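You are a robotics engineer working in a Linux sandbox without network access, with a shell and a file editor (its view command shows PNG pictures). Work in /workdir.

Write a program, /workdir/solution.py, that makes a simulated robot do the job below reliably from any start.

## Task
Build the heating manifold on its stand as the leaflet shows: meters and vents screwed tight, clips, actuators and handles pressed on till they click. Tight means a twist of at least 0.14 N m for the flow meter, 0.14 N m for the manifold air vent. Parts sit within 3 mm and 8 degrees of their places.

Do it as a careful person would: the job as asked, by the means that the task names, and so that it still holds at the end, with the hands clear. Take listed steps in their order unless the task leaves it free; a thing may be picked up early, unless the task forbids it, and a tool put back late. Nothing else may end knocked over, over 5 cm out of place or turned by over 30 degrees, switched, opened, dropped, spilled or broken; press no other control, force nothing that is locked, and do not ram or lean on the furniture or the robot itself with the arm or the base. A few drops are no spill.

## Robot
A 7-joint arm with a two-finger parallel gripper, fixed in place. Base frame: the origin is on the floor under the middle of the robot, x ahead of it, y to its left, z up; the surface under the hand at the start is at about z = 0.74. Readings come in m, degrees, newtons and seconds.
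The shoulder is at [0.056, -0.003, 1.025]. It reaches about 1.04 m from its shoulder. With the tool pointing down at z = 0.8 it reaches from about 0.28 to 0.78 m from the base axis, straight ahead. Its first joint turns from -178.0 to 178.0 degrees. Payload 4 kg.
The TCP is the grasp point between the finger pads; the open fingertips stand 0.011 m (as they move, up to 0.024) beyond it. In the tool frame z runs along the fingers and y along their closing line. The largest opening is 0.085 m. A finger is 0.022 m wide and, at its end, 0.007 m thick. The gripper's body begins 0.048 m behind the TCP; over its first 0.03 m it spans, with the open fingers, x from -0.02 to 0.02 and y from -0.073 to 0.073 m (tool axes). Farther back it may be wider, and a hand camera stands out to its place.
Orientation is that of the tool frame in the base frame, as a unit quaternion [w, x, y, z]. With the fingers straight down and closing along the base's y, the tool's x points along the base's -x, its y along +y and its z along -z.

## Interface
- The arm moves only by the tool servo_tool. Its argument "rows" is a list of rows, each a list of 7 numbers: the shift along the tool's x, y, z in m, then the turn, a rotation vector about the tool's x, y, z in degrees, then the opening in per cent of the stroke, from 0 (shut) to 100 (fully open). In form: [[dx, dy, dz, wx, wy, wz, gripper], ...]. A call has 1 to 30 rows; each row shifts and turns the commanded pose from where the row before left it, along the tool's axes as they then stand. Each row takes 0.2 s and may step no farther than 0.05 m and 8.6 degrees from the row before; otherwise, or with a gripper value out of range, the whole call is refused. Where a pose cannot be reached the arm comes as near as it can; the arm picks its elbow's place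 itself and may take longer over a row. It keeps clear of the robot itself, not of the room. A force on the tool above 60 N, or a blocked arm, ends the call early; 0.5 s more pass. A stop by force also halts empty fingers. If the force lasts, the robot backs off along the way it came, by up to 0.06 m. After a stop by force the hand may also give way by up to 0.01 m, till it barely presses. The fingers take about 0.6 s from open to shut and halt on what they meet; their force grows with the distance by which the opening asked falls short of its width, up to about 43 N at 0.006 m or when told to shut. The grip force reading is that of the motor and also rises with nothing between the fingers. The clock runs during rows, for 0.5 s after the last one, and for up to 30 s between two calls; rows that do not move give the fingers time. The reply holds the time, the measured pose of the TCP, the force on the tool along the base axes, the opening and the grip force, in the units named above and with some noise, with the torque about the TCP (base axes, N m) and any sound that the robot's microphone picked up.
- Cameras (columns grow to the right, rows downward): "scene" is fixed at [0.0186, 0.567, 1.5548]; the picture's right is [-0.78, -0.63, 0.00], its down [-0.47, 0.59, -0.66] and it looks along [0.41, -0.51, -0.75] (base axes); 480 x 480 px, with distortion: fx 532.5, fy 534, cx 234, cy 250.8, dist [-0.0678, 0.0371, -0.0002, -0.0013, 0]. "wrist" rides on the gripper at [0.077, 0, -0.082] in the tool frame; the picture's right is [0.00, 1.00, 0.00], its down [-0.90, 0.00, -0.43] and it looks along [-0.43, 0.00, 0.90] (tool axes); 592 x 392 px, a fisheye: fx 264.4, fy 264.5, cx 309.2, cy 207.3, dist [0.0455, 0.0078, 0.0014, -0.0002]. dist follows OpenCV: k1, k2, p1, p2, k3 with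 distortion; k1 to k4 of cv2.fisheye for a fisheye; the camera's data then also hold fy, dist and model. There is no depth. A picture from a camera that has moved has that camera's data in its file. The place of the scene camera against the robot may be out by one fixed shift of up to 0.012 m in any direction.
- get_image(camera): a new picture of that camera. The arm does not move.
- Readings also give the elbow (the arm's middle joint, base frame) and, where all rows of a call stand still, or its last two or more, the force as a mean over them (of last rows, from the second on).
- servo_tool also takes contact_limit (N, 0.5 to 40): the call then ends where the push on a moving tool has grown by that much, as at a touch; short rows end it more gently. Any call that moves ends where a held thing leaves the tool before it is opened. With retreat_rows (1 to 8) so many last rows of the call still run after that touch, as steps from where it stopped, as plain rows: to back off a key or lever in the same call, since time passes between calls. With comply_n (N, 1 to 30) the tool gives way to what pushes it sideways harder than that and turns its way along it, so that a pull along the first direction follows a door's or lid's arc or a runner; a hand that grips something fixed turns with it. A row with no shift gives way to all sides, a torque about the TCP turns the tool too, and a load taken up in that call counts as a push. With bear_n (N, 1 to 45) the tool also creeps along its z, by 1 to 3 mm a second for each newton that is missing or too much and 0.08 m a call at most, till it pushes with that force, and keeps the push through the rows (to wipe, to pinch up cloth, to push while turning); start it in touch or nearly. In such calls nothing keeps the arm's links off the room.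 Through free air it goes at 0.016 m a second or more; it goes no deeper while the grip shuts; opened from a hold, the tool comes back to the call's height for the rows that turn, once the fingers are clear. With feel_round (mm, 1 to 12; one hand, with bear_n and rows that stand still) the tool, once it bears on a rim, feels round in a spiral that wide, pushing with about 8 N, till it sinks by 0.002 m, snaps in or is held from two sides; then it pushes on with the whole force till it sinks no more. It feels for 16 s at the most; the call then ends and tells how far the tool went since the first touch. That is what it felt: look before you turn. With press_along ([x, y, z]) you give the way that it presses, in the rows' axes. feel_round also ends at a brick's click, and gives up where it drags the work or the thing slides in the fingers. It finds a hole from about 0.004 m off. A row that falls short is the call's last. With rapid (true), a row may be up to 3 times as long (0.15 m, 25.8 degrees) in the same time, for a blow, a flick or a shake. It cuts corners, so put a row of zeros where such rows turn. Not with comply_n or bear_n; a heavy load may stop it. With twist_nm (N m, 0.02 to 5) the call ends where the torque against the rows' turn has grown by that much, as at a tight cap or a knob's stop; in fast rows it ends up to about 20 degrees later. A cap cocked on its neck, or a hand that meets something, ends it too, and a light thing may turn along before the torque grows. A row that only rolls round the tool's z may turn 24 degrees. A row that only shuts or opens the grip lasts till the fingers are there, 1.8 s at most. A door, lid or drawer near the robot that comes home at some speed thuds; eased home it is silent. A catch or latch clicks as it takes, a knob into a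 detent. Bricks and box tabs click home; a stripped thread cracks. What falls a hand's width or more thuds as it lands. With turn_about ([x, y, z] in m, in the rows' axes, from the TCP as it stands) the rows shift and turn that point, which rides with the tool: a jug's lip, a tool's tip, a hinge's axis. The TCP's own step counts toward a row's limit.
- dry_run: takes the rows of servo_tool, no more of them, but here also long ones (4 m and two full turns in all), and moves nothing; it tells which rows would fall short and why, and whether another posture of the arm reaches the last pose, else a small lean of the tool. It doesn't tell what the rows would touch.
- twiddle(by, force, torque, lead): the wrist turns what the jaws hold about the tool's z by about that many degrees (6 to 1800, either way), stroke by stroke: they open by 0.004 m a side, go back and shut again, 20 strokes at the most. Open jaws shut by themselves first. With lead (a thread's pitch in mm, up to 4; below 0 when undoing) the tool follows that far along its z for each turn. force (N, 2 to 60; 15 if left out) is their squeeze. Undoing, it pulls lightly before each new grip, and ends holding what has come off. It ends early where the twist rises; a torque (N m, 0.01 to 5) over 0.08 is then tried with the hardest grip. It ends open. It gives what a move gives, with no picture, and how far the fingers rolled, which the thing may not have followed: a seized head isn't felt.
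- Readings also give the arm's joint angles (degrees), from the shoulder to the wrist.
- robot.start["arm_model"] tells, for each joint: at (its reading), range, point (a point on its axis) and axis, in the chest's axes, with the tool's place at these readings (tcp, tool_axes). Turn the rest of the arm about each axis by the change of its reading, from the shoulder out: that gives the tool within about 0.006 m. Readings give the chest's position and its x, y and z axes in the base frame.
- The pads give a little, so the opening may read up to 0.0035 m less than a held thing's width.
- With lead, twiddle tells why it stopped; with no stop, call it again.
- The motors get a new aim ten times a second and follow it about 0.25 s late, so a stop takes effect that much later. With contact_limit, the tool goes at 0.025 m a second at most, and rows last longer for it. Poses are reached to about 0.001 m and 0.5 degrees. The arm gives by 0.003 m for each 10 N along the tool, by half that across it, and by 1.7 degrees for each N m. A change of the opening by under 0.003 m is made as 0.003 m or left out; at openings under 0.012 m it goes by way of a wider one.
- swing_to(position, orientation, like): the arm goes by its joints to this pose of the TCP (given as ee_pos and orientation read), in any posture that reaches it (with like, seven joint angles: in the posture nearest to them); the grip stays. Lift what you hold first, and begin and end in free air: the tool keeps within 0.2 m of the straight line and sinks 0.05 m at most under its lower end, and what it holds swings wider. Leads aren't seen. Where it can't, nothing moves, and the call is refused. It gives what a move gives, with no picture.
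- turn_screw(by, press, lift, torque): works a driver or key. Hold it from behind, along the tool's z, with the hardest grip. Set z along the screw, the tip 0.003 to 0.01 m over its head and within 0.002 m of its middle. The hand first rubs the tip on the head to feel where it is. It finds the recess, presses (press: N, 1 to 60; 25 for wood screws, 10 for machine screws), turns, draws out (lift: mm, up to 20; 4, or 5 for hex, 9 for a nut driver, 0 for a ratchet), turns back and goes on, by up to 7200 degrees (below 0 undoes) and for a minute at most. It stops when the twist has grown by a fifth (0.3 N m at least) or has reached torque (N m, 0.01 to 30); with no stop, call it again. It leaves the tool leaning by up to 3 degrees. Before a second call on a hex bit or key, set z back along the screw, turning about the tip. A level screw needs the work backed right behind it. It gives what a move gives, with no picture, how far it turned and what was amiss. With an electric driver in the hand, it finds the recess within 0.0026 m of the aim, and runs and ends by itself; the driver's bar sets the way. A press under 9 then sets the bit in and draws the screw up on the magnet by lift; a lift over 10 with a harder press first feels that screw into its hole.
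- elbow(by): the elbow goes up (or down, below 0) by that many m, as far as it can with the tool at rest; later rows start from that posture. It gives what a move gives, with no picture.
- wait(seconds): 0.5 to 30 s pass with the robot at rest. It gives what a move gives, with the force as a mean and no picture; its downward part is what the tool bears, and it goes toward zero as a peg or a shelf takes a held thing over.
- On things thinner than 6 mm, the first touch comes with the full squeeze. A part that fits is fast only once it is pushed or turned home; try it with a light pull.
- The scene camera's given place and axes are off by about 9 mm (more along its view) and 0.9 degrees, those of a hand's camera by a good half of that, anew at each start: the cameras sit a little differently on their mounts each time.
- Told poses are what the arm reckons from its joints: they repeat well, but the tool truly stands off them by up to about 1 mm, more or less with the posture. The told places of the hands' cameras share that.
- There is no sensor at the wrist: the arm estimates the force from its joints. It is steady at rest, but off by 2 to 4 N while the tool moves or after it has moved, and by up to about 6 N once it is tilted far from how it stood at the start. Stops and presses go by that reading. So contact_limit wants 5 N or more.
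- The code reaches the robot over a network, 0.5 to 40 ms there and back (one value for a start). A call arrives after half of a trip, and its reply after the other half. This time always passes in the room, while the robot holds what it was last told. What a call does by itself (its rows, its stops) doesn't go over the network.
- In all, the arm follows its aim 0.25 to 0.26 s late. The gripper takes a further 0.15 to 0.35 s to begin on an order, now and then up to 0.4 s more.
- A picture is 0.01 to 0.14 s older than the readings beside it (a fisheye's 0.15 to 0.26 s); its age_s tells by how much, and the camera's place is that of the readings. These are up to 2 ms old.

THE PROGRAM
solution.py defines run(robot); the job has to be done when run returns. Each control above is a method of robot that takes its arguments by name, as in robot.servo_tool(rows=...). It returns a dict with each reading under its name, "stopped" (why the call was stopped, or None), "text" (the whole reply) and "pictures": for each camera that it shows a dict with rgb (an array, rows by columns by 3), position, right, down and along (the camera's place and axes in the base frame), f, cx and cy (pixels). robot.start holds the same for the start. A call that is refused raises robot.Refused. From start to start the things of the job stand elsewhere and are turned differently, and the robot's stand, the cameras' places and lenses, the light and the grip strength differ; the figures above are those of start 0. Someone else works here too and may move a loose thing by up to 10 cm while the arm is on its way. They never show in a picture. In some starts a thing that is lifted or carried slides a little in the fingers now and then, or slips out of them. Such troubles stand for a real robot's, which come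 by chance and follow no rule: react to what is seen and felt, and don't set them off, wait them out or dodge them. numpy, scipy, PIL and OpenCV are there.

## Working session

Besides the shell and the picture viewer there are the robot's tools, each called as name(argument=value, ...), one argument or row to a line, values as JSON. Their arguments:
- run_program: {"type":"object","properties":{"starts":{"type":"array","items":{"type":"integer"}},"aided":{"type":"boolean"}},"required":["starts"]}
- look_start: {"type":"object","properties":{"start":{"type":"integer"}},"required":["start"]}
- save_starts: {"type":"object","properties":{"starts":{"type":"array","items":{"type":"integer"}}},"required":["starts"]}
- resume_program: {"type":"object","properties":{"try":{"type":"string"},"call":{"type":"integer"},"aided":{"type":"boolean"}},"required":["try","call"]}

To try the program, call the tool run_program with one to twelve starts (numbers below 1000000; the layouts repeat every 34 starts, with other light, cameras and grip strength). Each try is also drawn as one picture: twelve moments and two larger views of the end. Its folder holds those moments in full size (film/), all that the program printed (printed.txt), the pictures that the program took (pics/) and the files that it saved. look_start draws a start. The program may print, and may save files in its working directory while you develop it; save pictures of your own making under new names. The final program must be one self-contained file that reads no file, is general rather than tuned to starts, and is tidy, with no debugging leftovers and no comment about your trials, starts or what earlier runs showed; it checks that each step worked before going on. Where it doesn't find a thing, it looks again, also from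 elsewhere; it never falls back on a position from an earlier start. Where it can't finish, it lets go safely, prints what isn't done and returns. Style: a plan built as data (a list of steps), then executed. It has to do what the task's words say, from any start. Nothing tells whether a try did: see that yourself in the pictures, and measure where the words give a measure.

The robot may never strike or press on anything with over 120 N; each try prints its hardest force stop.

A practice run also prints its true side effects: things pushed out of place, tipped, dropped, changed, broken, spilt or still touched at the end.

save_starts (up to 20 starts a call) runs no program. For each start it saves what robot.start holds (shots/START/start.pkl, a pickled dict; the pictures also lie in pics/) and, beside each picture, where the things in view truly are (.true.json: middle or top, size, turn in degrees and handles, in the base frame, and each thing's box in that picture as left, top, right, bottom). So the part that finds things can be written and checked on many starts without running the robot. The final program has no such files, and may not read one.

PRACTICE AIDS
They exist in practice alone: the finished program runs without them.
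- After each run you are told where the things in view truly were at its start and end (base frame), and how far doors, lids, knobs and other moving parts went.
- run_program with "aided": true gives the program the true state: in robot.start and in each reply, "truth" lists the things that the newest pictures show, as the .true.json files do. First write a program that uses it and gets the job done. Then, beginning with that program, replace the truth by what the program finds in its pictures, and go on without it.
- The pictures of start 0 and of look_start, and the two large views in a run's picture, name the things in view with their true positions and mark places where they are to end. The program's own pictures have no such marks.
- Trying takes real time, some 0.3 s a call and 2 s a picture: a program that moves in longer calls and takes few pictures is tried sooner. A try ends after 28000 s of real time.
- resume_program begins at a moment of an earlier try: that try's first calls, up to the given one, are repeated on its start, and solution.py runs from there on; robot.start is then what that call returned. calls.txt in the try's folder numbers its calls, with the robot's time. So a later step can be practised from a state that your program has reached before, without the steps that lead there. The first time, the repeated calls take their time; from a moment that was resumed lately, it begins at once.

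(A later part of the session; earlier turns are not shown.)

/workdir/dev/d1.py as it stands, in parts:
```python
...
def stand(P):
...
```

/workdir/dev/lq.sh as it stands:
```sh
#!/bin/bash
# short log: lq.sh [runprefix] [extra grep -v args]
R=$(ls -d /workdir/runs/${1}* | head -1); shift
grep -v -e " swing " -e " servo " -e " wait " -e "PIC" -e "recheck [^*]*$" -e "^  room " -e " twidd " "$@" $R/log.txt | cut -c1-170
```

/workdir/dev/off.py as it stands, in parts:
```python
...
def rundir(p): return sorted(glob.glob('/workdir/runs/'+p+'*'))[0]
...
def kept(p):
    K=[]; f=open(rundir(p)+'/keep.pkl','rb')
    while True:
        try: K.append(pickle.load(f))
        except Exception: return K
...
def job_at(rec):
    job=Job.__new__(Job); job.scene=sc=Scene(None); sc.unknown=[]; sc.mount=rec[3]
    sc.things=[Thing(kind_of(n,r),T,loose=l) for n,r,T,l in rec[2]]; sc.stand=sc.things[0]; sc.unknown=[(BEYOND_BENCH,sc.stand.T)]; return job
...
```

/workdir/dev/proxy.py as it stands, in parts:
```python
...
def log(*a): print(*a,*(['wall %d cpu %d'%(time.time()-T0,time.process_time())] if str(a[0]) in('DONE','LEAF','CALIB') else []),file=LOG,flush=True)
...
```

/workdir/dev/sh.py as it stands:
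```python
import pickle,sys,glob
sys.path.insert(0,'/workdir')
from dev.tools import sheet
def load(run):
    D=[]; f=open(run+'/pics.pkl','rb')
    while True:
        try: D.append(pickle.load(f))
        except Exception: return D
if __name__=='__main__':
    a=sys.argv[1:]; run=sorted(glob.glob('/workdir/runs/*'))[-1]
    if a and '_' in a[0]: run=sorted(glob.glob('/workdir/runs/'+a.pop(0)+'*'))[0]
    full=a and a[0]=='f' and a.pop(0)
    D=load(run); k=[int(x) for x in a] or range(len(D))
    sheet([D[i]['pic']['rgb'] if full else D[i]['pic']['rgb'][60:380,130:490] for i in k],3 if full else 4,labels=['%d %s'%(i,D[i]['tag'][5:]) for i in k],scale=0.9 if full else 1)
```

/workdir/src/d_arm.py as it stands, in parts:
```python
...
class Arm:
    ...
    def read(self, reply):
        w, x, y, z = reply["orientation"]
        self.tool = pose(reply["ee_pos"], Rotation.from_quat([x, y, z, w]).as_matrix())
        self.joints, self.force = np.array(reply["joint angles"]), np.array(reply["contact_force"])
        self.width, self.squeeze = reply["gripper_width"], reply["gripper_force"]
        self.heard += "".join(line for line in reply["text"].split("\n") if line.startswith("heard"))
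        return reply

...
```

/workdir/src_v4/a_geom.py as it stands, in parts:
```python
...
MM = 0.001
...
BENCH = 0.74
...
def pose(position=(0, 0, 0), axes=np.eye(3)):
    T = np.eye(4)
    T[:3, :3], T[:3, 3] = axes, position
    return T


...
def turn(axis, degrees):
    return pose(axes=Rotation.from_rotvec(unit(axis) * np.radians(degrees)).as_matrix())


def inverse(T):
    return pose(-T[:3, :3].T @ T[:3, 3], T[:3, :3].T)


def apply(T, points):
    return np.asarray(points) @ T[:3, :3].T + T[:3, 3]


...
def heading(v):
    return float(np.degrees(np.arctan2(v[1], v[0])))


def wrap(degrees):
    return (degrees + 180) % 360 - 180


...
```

```bash
cd /workdir && cat > dev/tp.py <<'EOF'
"""tp.py RUN name pics...: truth of things with that name in stand frame"""
from dev.off import *
r=rundir(sys.argv[1]); D=load(r); S=job_at([k for k in kept(sys.argv[1]) if k[1]=='scene'][0]).scene.stand.T
for i in map(int,sys.argv[3:]):
    print(i,[(t['name'][-8:],*np.int32(np.round(apply(inverse(S),t['centre'])/MM)).tolist(),'t%d'%t['tilt'],'y%d'%wrap(t['yaw']-heading(S[:3,0]))) for t in D[i]['truth'] if any(n in t['name'] for n in sys.argv[2].split(','))])
EOF
./py -m dev.tp 040_start57 clip,return,vent 248 249 250 251 253 254 255; grep -n "twidd" runs/040_start57/log.txt | cut -c1-230; ./py dev/sh.py 040_start57 248 249 250 251; grep -h "pop" runs/03*/log.txt runs/04*/log.txt | wc -l;  grep -l "pop" runs/03*/log.txt runs/04*/log.txt
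```

```text
248 [('turn bar', -7, -45, 62, 't0', 'y0'), ('dle clip', -88, -45, 74, 't0', 'y-179'), ('dle clip', -88, 45, 129, 't0', 'y-179'), ('dle clip', 88, 45, 129, 't0', 'y1'), ('dle clip', 88, -45, 75, 't0', 'y-179'), ('air vent', -480, -160, 14, 't90', 'y-118')]
249 [('turn bar', -7, -45, 62, 't0', 'y0'), ('dle clip', -88, -45, 74, 't0', 'y-179'), ('dle clip', -88, 45, 129, 't0', 'y-179'), ('dle clip', 88, 45, 129, 't0', 'y1'), ('dle clip', 88, -45, 75, 't0', 'y-179'), ('air vent', -480, -160, 14, 't90', 'y-118')]
250 [('turn bar', -7, -45, 62, 't0', 'y0'), ('dle clip', -88, -45, 74, 't0', 'y-179'), ('dle clip', -88, 45, 129, 't0', 'y-179'), ('dle clip', 88, 45, 129, 't0', 'y1'), ('dle clip', 88, -45, 75, 't0', 'y-179'), ('air vent', -480, -160, 14, 't90', 'y-118')]
251 [('turn bar', -7, -45, 62, 't0', 'y0'), ('dle clip', -88, -45, 74, 't0', 'y-179'), ('dle clip', -88, 45, 129, 't0', 'y-179'), ('dle clip', 88, 45, 129, 't0', 'y1'), ('dle clip', 88, -45, 75, 't0', 'y-179'), ('air vent', -480, -160, 14, 't90', 'y-118')]
253 [('turn bar', -7, -45, 63, 't0', 'y0'), ('dle clip', -88, -45, 74, 't0', 'y-179'), ('dle clip', -88, 45, 129, 't0', 'y-179'), ('dle clip', 88, 45, 129, 't0', 'y1'), ('dle clip', 88, -45, 75, 't0', 'y-179'), ('air vent', -480, -160, 14, 't90', 'y-118')]
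254 [('turn bar', -6, -45, 62, 't0', 'y0'), ('dle clip', -88, -45, 75, 't0', 'y179'), ('dle clip', -88, 45, 129, 't0', 'y-179'), ('dle clip', 88, 45, 129, 't0', 'y1'), ('dle clip', 83, -45, 77, 't18', 'y-179'), ('air vent', -480, -160, 14, 't90', 'y-118')]
255 [('turn bar', -6, -45, 62, 't0', 'y0'), ('dle clip', -88, -45, 75, 't0', 'y179'), ('dle clip', -88, 45, 129, 't0', 'y-179'), ('dle clip', 88, 45, 129, 't0', 'y1'), ('dle clip', 83, -45, 77, 't18', 'y-179'), ('air vent', -480, -160, 14, 't90', 'y-118')]
1263:1168 twidd order<screw<mount 1874.1 [569.5  49.3 931.1] F [-0.1, 0.7, 0.6] w 0.0216 0.0 by=1080 fingers rolled: 900.0 strokes: 6
1264:1169 twidd order<screw<mount 1900.0 [570.   50.5 930.6] F [0.8, -0.6, 0.1] w 0.0216 0.0 by=1080 fingers rolled: 144.0 strokes: 3 stopped: the twist at the wrist rose to the torque asked for
1442:1322 twidd order<screw<mount 2189.2 [ 5.698e+02 -1.000e-01  9.332e+02] F [0.1, 0.5, -0.6] w 0.0216 0.0 by=1080 fingers rolled: 1030.0 strokes: 6
1443:1323 twidd order<screw<mount 2211.9 [5.698e+02 3.000e-01 9.336e+02] F [0.0, 0.0, 0.4] w 0.0216 0.1 by=1080 fingers rolled: 32.0 strokes: 2 stopped: the twist at the wrist rose to the torque asked for
1581:1444 twidd order<screw<mount 2448.2 [569.9 -49.6 930.7] F [0.3, 0.5, -1.4] w 0.0216 0.1 by=1080 fingers rolled: 1030.0 strokes: 6
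1582:1445 twidd order<screw<mount 2471.1 [570.3 -49.7 930.8] F [-0.7, 1.0, -1.7] w 0.0216 0.0 by=1080 fingers rolled: 32.0 strokes: 2 stopped: the twist at the wrist rose to the torque asked for
1828:1670 twidd order<screw<mount 2821.0 [ 478.8 -128.   872.8] F [2.2, -0.4, -1.1] w 0.0288 38.9 by=1080 heard: pop fingers rolled: 264.0 strokes: 3 stopped: it has come off its thread and is still held
2684:2554 twidd order<screw<mount 4190.8 [ 570.1 -128.2  925.7] F [0.8, 0.5, 0.5] w 0.0424 0.0 by=1080 fingers rolled: 920.0 strokes: 6
2685:2555 twidd order<screw<mount 4216.6 [ 569.8 -128.2  925.4] F [0.9, -0.1, -0.4] w 0.0428 0.0 by=1080 fingers rolled: 143.0 strokes: 3 stopped: the twist at the wrist rose to the torque asked for
9
runs/040_start57/log.txt
```

View /workdir/tmp/m.png

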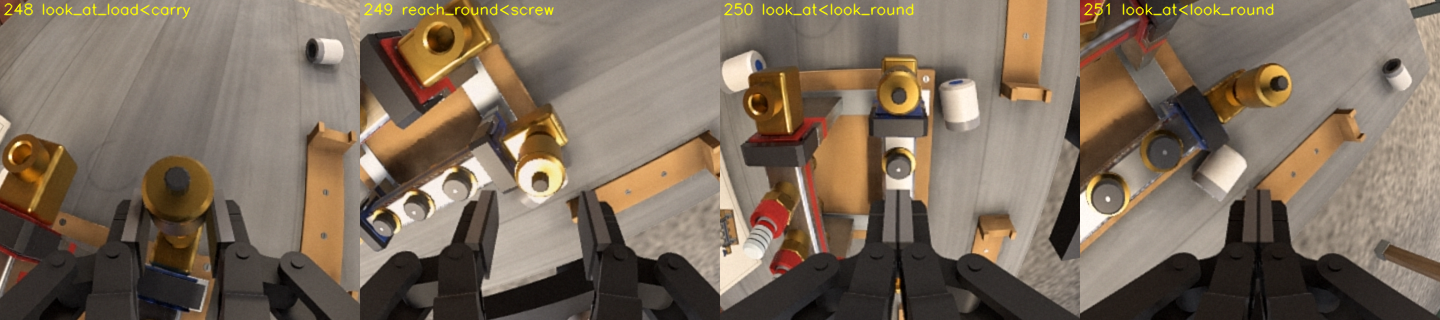

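```bash
cd /workdir && cat > dev/t24.py <<'EOF'
from dev.off import *
import re
E=[]
for r in sorted(glob.glob('/workdir/runs/03[89]*')+glob.glob('/workdir/runs/04*')):
    S=job_at([k for k in kept(r.split('/')[-1]) if k[1]=='scene'][0]).scene.stand.T
    S0=pose(np.r_[np.round(S[:2,3]/.025)*.025,BENCH])@turn(Z,round(heading(S[:3,0])/45)*45)
    L=open(r+'/log.txt').read().split('\n'); out=[]
    for i,l in enumerate(L):
        if ' twidd ' in l and ' twidd ' not in L[i-1]:
            num=lambda l:np.array([float(x) for x in re.findall(r'\[([^\]]*)\]',l)[0].split()])*MM
            p=apply(inverse(S0),num(L[i-1]))/MM; s=min([(x,45) for x in (-50,0,50,128)]+[(128,-45)],key=lambda s:np.linalg.norm(p[:2]-s))
            hv=[x for x in L[i-14:i] if 'hover' in x][-1]; d=S0[:3,:3].T@np.array([float(x) for x in re.findall(r'\[([^\]]*)\]',hv)[0].split()])
            rolled=sum(float(re.findall(r'rolled: (\S+)',x)[0]) for x in L[i:i+3] if ' twidd ' in x)
            out.append('%4.1f,%4.1f(%4d)'%(*(p[:2]-s),rolled)); E.append([*(p[:2]-s),*(p[:2]-s-d[:2])])
    print(r[-7:],np.round((inverse(S0)@S)[:2,3]/MM,1),' '.join(out))
print(np.mean(E,0),np.std(E,0))
EOF
./py -m dev.t24
```

```text
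start15 [0.4 0.4] 
start16 [0.6 0.4] -0.2, 0.1(1072) -0.5, 0.1(1077)  0.8,-0.7(1062)  0.7,-0.1(1061)  1.9, 0.8(1034)
start21 [-2.6  5.7] -3.6, 6.5(1079) -1.6, 6.7(1062) -2.2, 5.3(1061) -3.1, 4.7(1062) -3.0, 5.1(1063)
start30 [ 0.2 -4.4]  0.8,-4.8(1083)  1.3,-4.6(1078)  1.6,-5.3(1091)  1.8,-5.6(1061)  0.6,-5.9(1061)
start32 [ 0.3 -0.6]  0.9,-0.3(1063)  0.1, 0.4(1061) -0.2,-0.6(1061)  0.4,-0.7(1053) -0.1,-0.4(1073)
_start4 [ 4.  -6.8]  3.0,-6.5(1069)  2.8,-6.7(1073)  5.0,-7.1(1065)  2.7,-7.1(1055)  4.5,-7.5(1070)
_start6 [-0.4  0.1] -0.8,-0.1(1073)  0.8,-0.0(1077) -0.5, 0.1(1076) -1.4,-0.4(1062) -0.1,-0.4(1034)
_start7 [-0.3  0.1] -1.1,-0.5(1073) -0.6, 0.2(1078) -1.4,-0.5(1077)  0.4, 0.2(1063) -3.0,-1.7(1044)
_start8 [-0.   0.1] -0.3, 0.0(1054)  0.8,-0.1(1069)
start37 [-0.2  0.5] -1.1, 0.6(1070)  0.1, 0.8(1061)  0.5, 0.4(1061) -0.3,-0.7(1070)  0.1,-0.7(1055)
start42 [ 0.  -0.3]  0.8,-0.4(1075)  0.4,-0.0(1069)  0.6,-0.4(1073)  0.2,-0.2(1059)  0.3, 0.7(1069)
start44 [-1.  -0.4] -0.7,-0.4(1073) -0.1,-1.8(1073) -0.9,-0.0(1076) -1.0,-0.7(1070) -0.9,-0.3(1056)
start45 [-0.8  0.6] -0.7, 0.7(1065) -0.9, 0.3(1061) -0.6, 0.6(1080) -0.9, 0.8(1065) -0.5, 1.2(1070)
start46 [ 3.  -7.1]  2.4,-8.0(1056)  2.3,-8.0(1070)  2.9,-7.7(1079)  3.1,-7.8(1061)  2.3,-8.2(1056)
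start47 [0.8 0.4]  0.7, 0.9(1062)  0.7, 0.2(1063)  1.4,-0.5(1063)  0.9, 0.4(1073)  2.8,-1.2(1073)
start48 [0.4 0. ]  0.9,-0.1(1054)  0.9, 0.2(1051)  1.5, 0.3(1061)  0.6, 0.2(1059)  1.3,-0.0(1073)
start51 [ 0.3 -0.1]  0.1, 0.1(1060) -0.5, 0.2(1065)  0.2,-0.1(1070) -0.4,-0.8(1054)  1.0,-0.2(1066)
start52 [0.4 0.6] -0.8, 0.5(1200)  0.9, 0.7(1072)  0.8,-0.5(1077)  1.3,-0.9(1070)  0.4,-0.4(1061)
start53 [-0.7 -0.3]  0.1, 0.2(1054) -0.6,-0.9(1062) -0.8,-1.2(1062) -0.8,-1.6(1071)  0.5, 0.1(1062)
start54 [-3.  -8.3] -3.7,-7.8(1080) -3.2,-8.2(1069) -3.8,-8.9(1071) -2.0,-8.0(1062) -4.3,-8.9(1079)
start56 [-0.1 -0.7] -0.1,-0.3(1054) -0.7,-0.9(1061)  0.6,-1.4(1077)  0.1,-0.8(1063)  0.8, 0.1(1063)
start57 [-0.1 -0.1] -0.1,-0.7(1044)  0.2,-1.4(1062) -0.9,-0.7(1062) -0.2,-1.1( 264)  0.5, 0.2(1063)
start58 [-6.3  9.4] -7.6,10.0(1075) -5.7, 8.5(1079) -5.7, 9.5(1071) -6.4, 9.7(1073) -5.9, 9.1(1050)
start59 [-0.3 -0.6] -0.8,-1.0(1054) -0.6,-0.5(1075)  0.3,-1.3(1030) -0.6,-1.0(1069) -0.3,-0.0(1073)
start60 [-0.3 -0.1] 
start61 [ -5.8 -11.7] -5.9,-11.3(1059) -6.3,-11.3(1055) -5.9,-11.8(1075) -5.2,-12.4(1050) -6.0,-11.3(1066)
start62 [-0.3  9.4] -1.3, 9.2(1063) -1.3, 9.6(1055) -0.9, 9.4(1061) -0.8, 8.7(1033) -0.4, 9.4(1059)
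[-0.46 -0.81 -0.57 -0.86] [2.26 4.72 2.2  4.81]
```

```bash
cd /workdir && dev/lq.sh 040_start60 -e FIND -e inhand -e refit -e "  set " | grep -v -e "^  press" | sed -n '/DONE saddle clip 3/,$p' | head -48 | cut -c1-150; grep -n -B8 -A1 "SETBACK the held" runs/040_start60/log.txt | grep -v settle | cut -c1-170; echo; L=runs/040_start61/log.txt; n=$(grep -n "SETBACK stopped in row 4" $L | head -1 | cut -d: -f1); sed -n "$((n-22)),$((n+2))p" $L | grep -v -e settle | cut -c1-190
```

```text
DONE saddle clip 3 resume 433 wall 652 cpu 75
  recheck saddle clip * 0.79 1.82 [-0.5 -0.4  0. ]
MOVE saddle clip True cost 1.3 lean 0 0 w 0.051000000000000004 [594. 380. 758.] [520. -12. 851.]
  hover saddle clip 1.17 0.82 [ 0.  -0.3 -0. ] 0.1
DONE saddle clip 4 resume 487 wall 704 cpu 76
  recheck saddle clip * 0.96 1.56 [-0.6  0.1  0. ]
MOVE saddle clip False cost 6.0 lean 39 50 w 0.051000000000000004 [ 659. -538.  748.] [ 435. -500.  740.]
  hover saddle clip 0.45 0.85 [ 0.4 -0.1 -0. ] 0.3
SETBACK the held thing left the tool; the commanded pose is now the measured one 
  searched saddle clip [[481.0, 130.0, 18.0, 180]]
  recheck saddle clip * 1.11 1.59 [-0.5 -0.3  0. ]
  recheck saddle clip * 1.25 1.76 [0.7 0.  0. ]
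  recheck saddle clip * 1.33 1.58 [-0.6  0.3  0. ]
PUSH saddle clip [ 605. -580.  758.] [-17. -10.  -0.] 17
  recheck saddle clip * 0.0 1.63 [ 1.2 -0.4 -0. ]
  recheck saddle clip * 1.24 1.75 [ 0.5 -0.4  0. ]
  recheck saddle clip * 1.12 1.74 [-0.2  0.3  0. ]
  recheck saddle clip * 1.28 1.75 [ 0.1 -0.3 -0. ]
PUSH saddle clip [ 606. -581.  758.] [-20.  -0.  -0.] 35
  recheck saddle clip * 0.09 1.61 [ 6.6  3.8 -0. ]
  recheck saddle clip * 1.55 1.54 [-0.2  0.2  0. ]
  recheck saddle clip * 1.71 1.54 [-0.  0. -0.]
PUSH saddle clip [ 601. -581.  758.] [-20.  -0.  -0.] 35
  recheck saddle clip * 1.5 1.69 [14.9  0.7 -0. ]
  recheck saddle clip * 1.7 1.62 [ 0.2  0.2 -0. ]
  recheck saddle clip * 1.72 1.62 [-0.1 -0.1 -0. ]
PUSH saddle clip [ 595. -581.  758.] [-20.  -0.  -0.] 35
  recheck saddle clip * 0.14 1.73 [ 9.8  2.1 -0. ]
  recheck saddle clip * 1.87 1.56 [-0.2  0.1  0. ]
  recheck saddle clip * 1.53 1.54 [ 0.1 -0.  -0. ]
PUSH saddle clip [ 591. -583.  758.] [-35.  20.  -0.] 36
  recheck saddle clip * 0.1 1.56 [ 1.5 -7.3 -0. ]
  recheck saddle clip * 1.95 1.6 [0.  0.1 0. ]
  recheck saddle clip * 1.76 1.6 [0.2 0.1 0. ]
PUSH saddle clip [ 567. -576.  758.] [-20.  -0.  -0.] 35
  recheck saddle clip * 0.0 1.74 [-1.6 -4.  -0. ]
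SETBACK no saddle clip can be picked up 
  recheck saddle clip * 1.69 1.72 [-0.  -0.2 -0. ]
  recheck saddle clip * 1.72 1.71 [-0.   0.2 -0. ]
PUSH saddle clip [ 565. -578.  758.] [-35.  20.  -0.] 35
  recheck saddle clip * 0.02 1.7 [ 2.7 -1.3 -0. ]
  recheck saddle clip * 2.03 1.5 [ 0.2  0.1 -0. ]
  recheck saddle clip * 1.94 1.5 [-0.1  0.1  0. ]
PUSH saddle clip [ 546. -573.  758.] [-0. 40. -0.] 35
  recheck saddle clip * 0.0 1.63 [-1.5 -0.5  4.8]
  recheck saddle clip * 1.57 1.6 [-0.1  0.1 -0. ]
  recheck saddle clip * 1.72 1.6 [ 0.2 -0.3 -0. ]
ASIDE saddle clip [ 547. -562.  758.] [555. 340. 776.]
557-500 servo order<move<lower 807.1 [ 662.5 -522.7  763.7] F [-3.3, 0.5, 1.3] w 0.0633 0.1
558-501 servo order<hold<reach_round 808.0 [ 662.7 -522.8  764.2] F [-3.3, 0.4, 1.3] w 0.0633 0.0
559-502 servo order<hold<jaws 809.5 [ 662.8 -522.8  764.6] F [-3.4, 0.5, 1.4] w 0.0508 18.6
560-503 servo order<hold<grip 810.4 [ 662.8 -522.8  764.6] F [-3.3, 0.4, 1.3] w 0.0508 19.2
561-505 PIC 86 view<pick<shift_thing
562-506 servo order<move<pick 812.9 [ 662.5 -522.7  779.5] F [-1.7, -0.4, 0.5] w 0.0508 19.0
563-507 servo order<move<rise 814.2 [ 662.3 -522.9  819.4] F [-2.8, -0.5, 0.9] w 0.0508 19.0
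564-508 swing swing<travel<carry 819.8 [ 567.7 -517.1  821.4] F [-0.8, 0.1, 0.5] q [-31, 74, -1, 31, 40, 80, 0] w 0.0475 0.1 stopped: the held thing left the tool; the co
565:SETBACK the held thing left the tool; the commanded pose is now the measured one 
566-509 servo order<hold<jaws 820.7 [ 567.8 -517.   821.5] F [-0.7, -0.1, 0.5] w 0.0475 0.1
--
932-880 servo order<move<lower 1429.3 [553.5 380.8 781.6] F [-1.2, -0.6, 0.8] w 0.0633 0.1
933-881 servo order<hold<reach_round 1430.2 [553.7 380.9 782.1] F [-1.2, -0.6, 0.9] w 0.0633 0.0
934-882 servo order<hold<jaws 1431.7 [553.7 381.  782.1] F [-1.2, -0.4, 0.9] w 0.0512 18.9
935-883 servo order<hold<grip 1432.6 [553.7 380.9 782.1] F [-1.2, -0.3, 0.9] w 0.0512 18.8
936-885 PIC 157 view<pick<set_on
937-886 servo order<move<pick 1435.2 [553.2 381.4 797.2] F [-1.6, -0.6, 0.4] w 0.0512 19.1
938-887 servo order<move<rise 1436.5 [553.  381.3 837.4] F [-0.8, 0.4, -0.4] w 0.0512 18.9
939-888 swing swing<travel<carry 1438.5 [622.8 163.8 893.7] F [2.7, -8.5, 2.6] q [18, 44, 2, 68, -1, 67, 112] w 0.0475 0.0 heard: thud stopped: the held thing left the to
940:SETBACK the held thing left the tool; the commanded pose is now the measured one 
941-889 servo order<hold<jaws 1439.4 [620.7 173.6 892.4] F [-0.6, 0.0, 1.1] w 0.0475 0.1

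  recheck cradle  3.88 1.17 [ 0.3  0.1 -0. ]
  recheck actuator * 0.71 1.95 [0.1 0.  0. ]
MOVE actuator False cost 2.2 lean 4 4 w 0.05 [460. 275. 760.] [286. 459. 760.]
1763 swing swing<swing<travel 3299.7 [455.5 243.6 857.8] F [0.0, 0.0, 0.4] q [44, 30, 11, 106, 2, 38, -33] w 0.0 41.6
1764 swing swing<swing<travel 3306.4 [458.4 274.5 862.2] F [-2.1, -1.5, -0.3] q [52, 34, 27, 101, -22, 46, -153] w 0.0 41.9
1765 servo order<move<travel 3307.8 [459.  274.6 822. ] F [-1.3, -0.4, 0.1] w 0.0 41.0
1766 servo order<hold<jaws 3309.5 [458.9 274.6 821.8] F [-1.4, -0.4, 0.1] w 0.0619 0.0
1768 PIC 252 view<reach_round<pick
  hover actuator 1.16 0.87 [0.4 0.1 0. ] 0.2
1775 servo order<move<lower 3319.8 [459.2 275.4 771.6] F [-0.7, -1.4, 0.7] w 0.0619 0.2
1776 servo order<hold<reach_round 3320.7 [459.3 275.6 772. ] F [-0.7, -1.4, 0.8] w 0.0619 0.0
1777 servo order<hold<jaws 3322.1 [459.4 275.5 772.1] F [-0.5, -1.1, 0.9] w 0.0497 20.6
1778 servo order<hold<grip 3323.0 [459.5 275.5 772.1] F [-0.5, -1.0, 0.9] w 0.0497 21.2
1780 PIC 253 view<pick<shift_thing
1781 servo order<move<pick 3325.8 [459.  275.5 787.1] F [0.0, -1.2, -0.7] w 0.0497 20.9
1782 servo order<move<rise 3326.9 [459.7 275.8 827.7] F [-2.1, -0.7, 0.1] w 0.0473 0.2 stopped in row 4: the held thing left the tool; the commanded pose is now the measured one
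SETBACK stopped in row 4: the held thing left the tool; the commanded pose is now the measured one 
1783 servo order<hold<jaws 3327.8 [459.7 275.9 827.7] F [-1.9, -0.6, 0.3] w 0.0473 0.0 heard: thud
1784 servo order<hold<grip 3328.8 [459.7 275.8 827.7] F [-1.9, -0.7, 0.3] w 0.0473 0.1
```

```bash
cd /workdir; ls; wc -l src/*
```

```text
dev
pics
py
runs
shots
solution.py
src
src_v1
src_v2
src_v3
src_v4
start0
tmp
[29 Dec 16:55] Run 031 (12 starts, 2 h): programs run IN MY SANDBOX -> 7 died of OOM (4 GB). Must cut memory (<250MB each). Results: 21 ok; 2 (return bar reversed), 6 (far clip), 7 (red handle lost), 9 (clips unpickable) failed.
[29 Dec] fixed: memory 300MB, bar flip (BAR_ENDS), duplicates, no hub grip (wedges on finger), push replaces drag. Batch 032 = 0,1,2,4,5,6,7,8,9; dev/mon.sh = memory monitor; dev/slips.py, dev/tr.py (truth per pic), dev/sv.py+t3 (offline survey test), dev/ex.py
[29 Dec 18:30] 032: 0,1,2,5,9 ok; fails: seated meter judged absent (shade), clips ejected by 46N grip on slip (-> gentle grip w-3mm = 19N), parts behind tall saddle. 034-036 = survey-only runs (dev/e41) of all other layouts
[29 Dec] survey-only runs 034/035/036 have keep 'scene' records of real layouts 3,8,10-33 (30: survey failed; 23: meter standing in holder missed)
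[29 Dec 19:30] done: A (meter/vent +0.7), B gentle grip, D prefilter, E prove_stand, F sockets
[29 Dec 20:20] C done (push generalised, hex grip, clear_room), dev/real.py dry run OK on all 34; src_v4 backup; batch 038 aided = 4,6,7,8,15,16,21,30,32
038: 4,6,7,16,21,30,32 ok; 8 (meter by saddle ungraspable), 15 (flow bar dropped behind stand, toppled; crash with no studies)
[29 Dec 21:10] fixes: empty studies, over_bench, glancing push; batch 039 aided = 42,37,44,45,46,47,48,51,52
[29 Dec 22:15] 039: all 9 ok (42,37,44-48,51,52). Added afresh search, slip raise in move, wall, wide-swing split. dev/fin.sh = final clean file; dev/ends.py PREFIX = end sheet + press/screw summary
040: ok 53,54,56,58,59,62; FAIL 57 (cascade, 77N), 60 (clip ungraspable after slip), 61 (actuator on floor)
   212 src/a_geom.py
   155 src/b_parts.py
   196 src/c_vision.py
   363 src/d_arm.py
   194 src/e_plan.py
   298 src/f_find.py
   260 src/g_scene.py
   276 src/h_hand.py
   223 src/i_job.py
  2177 total
```

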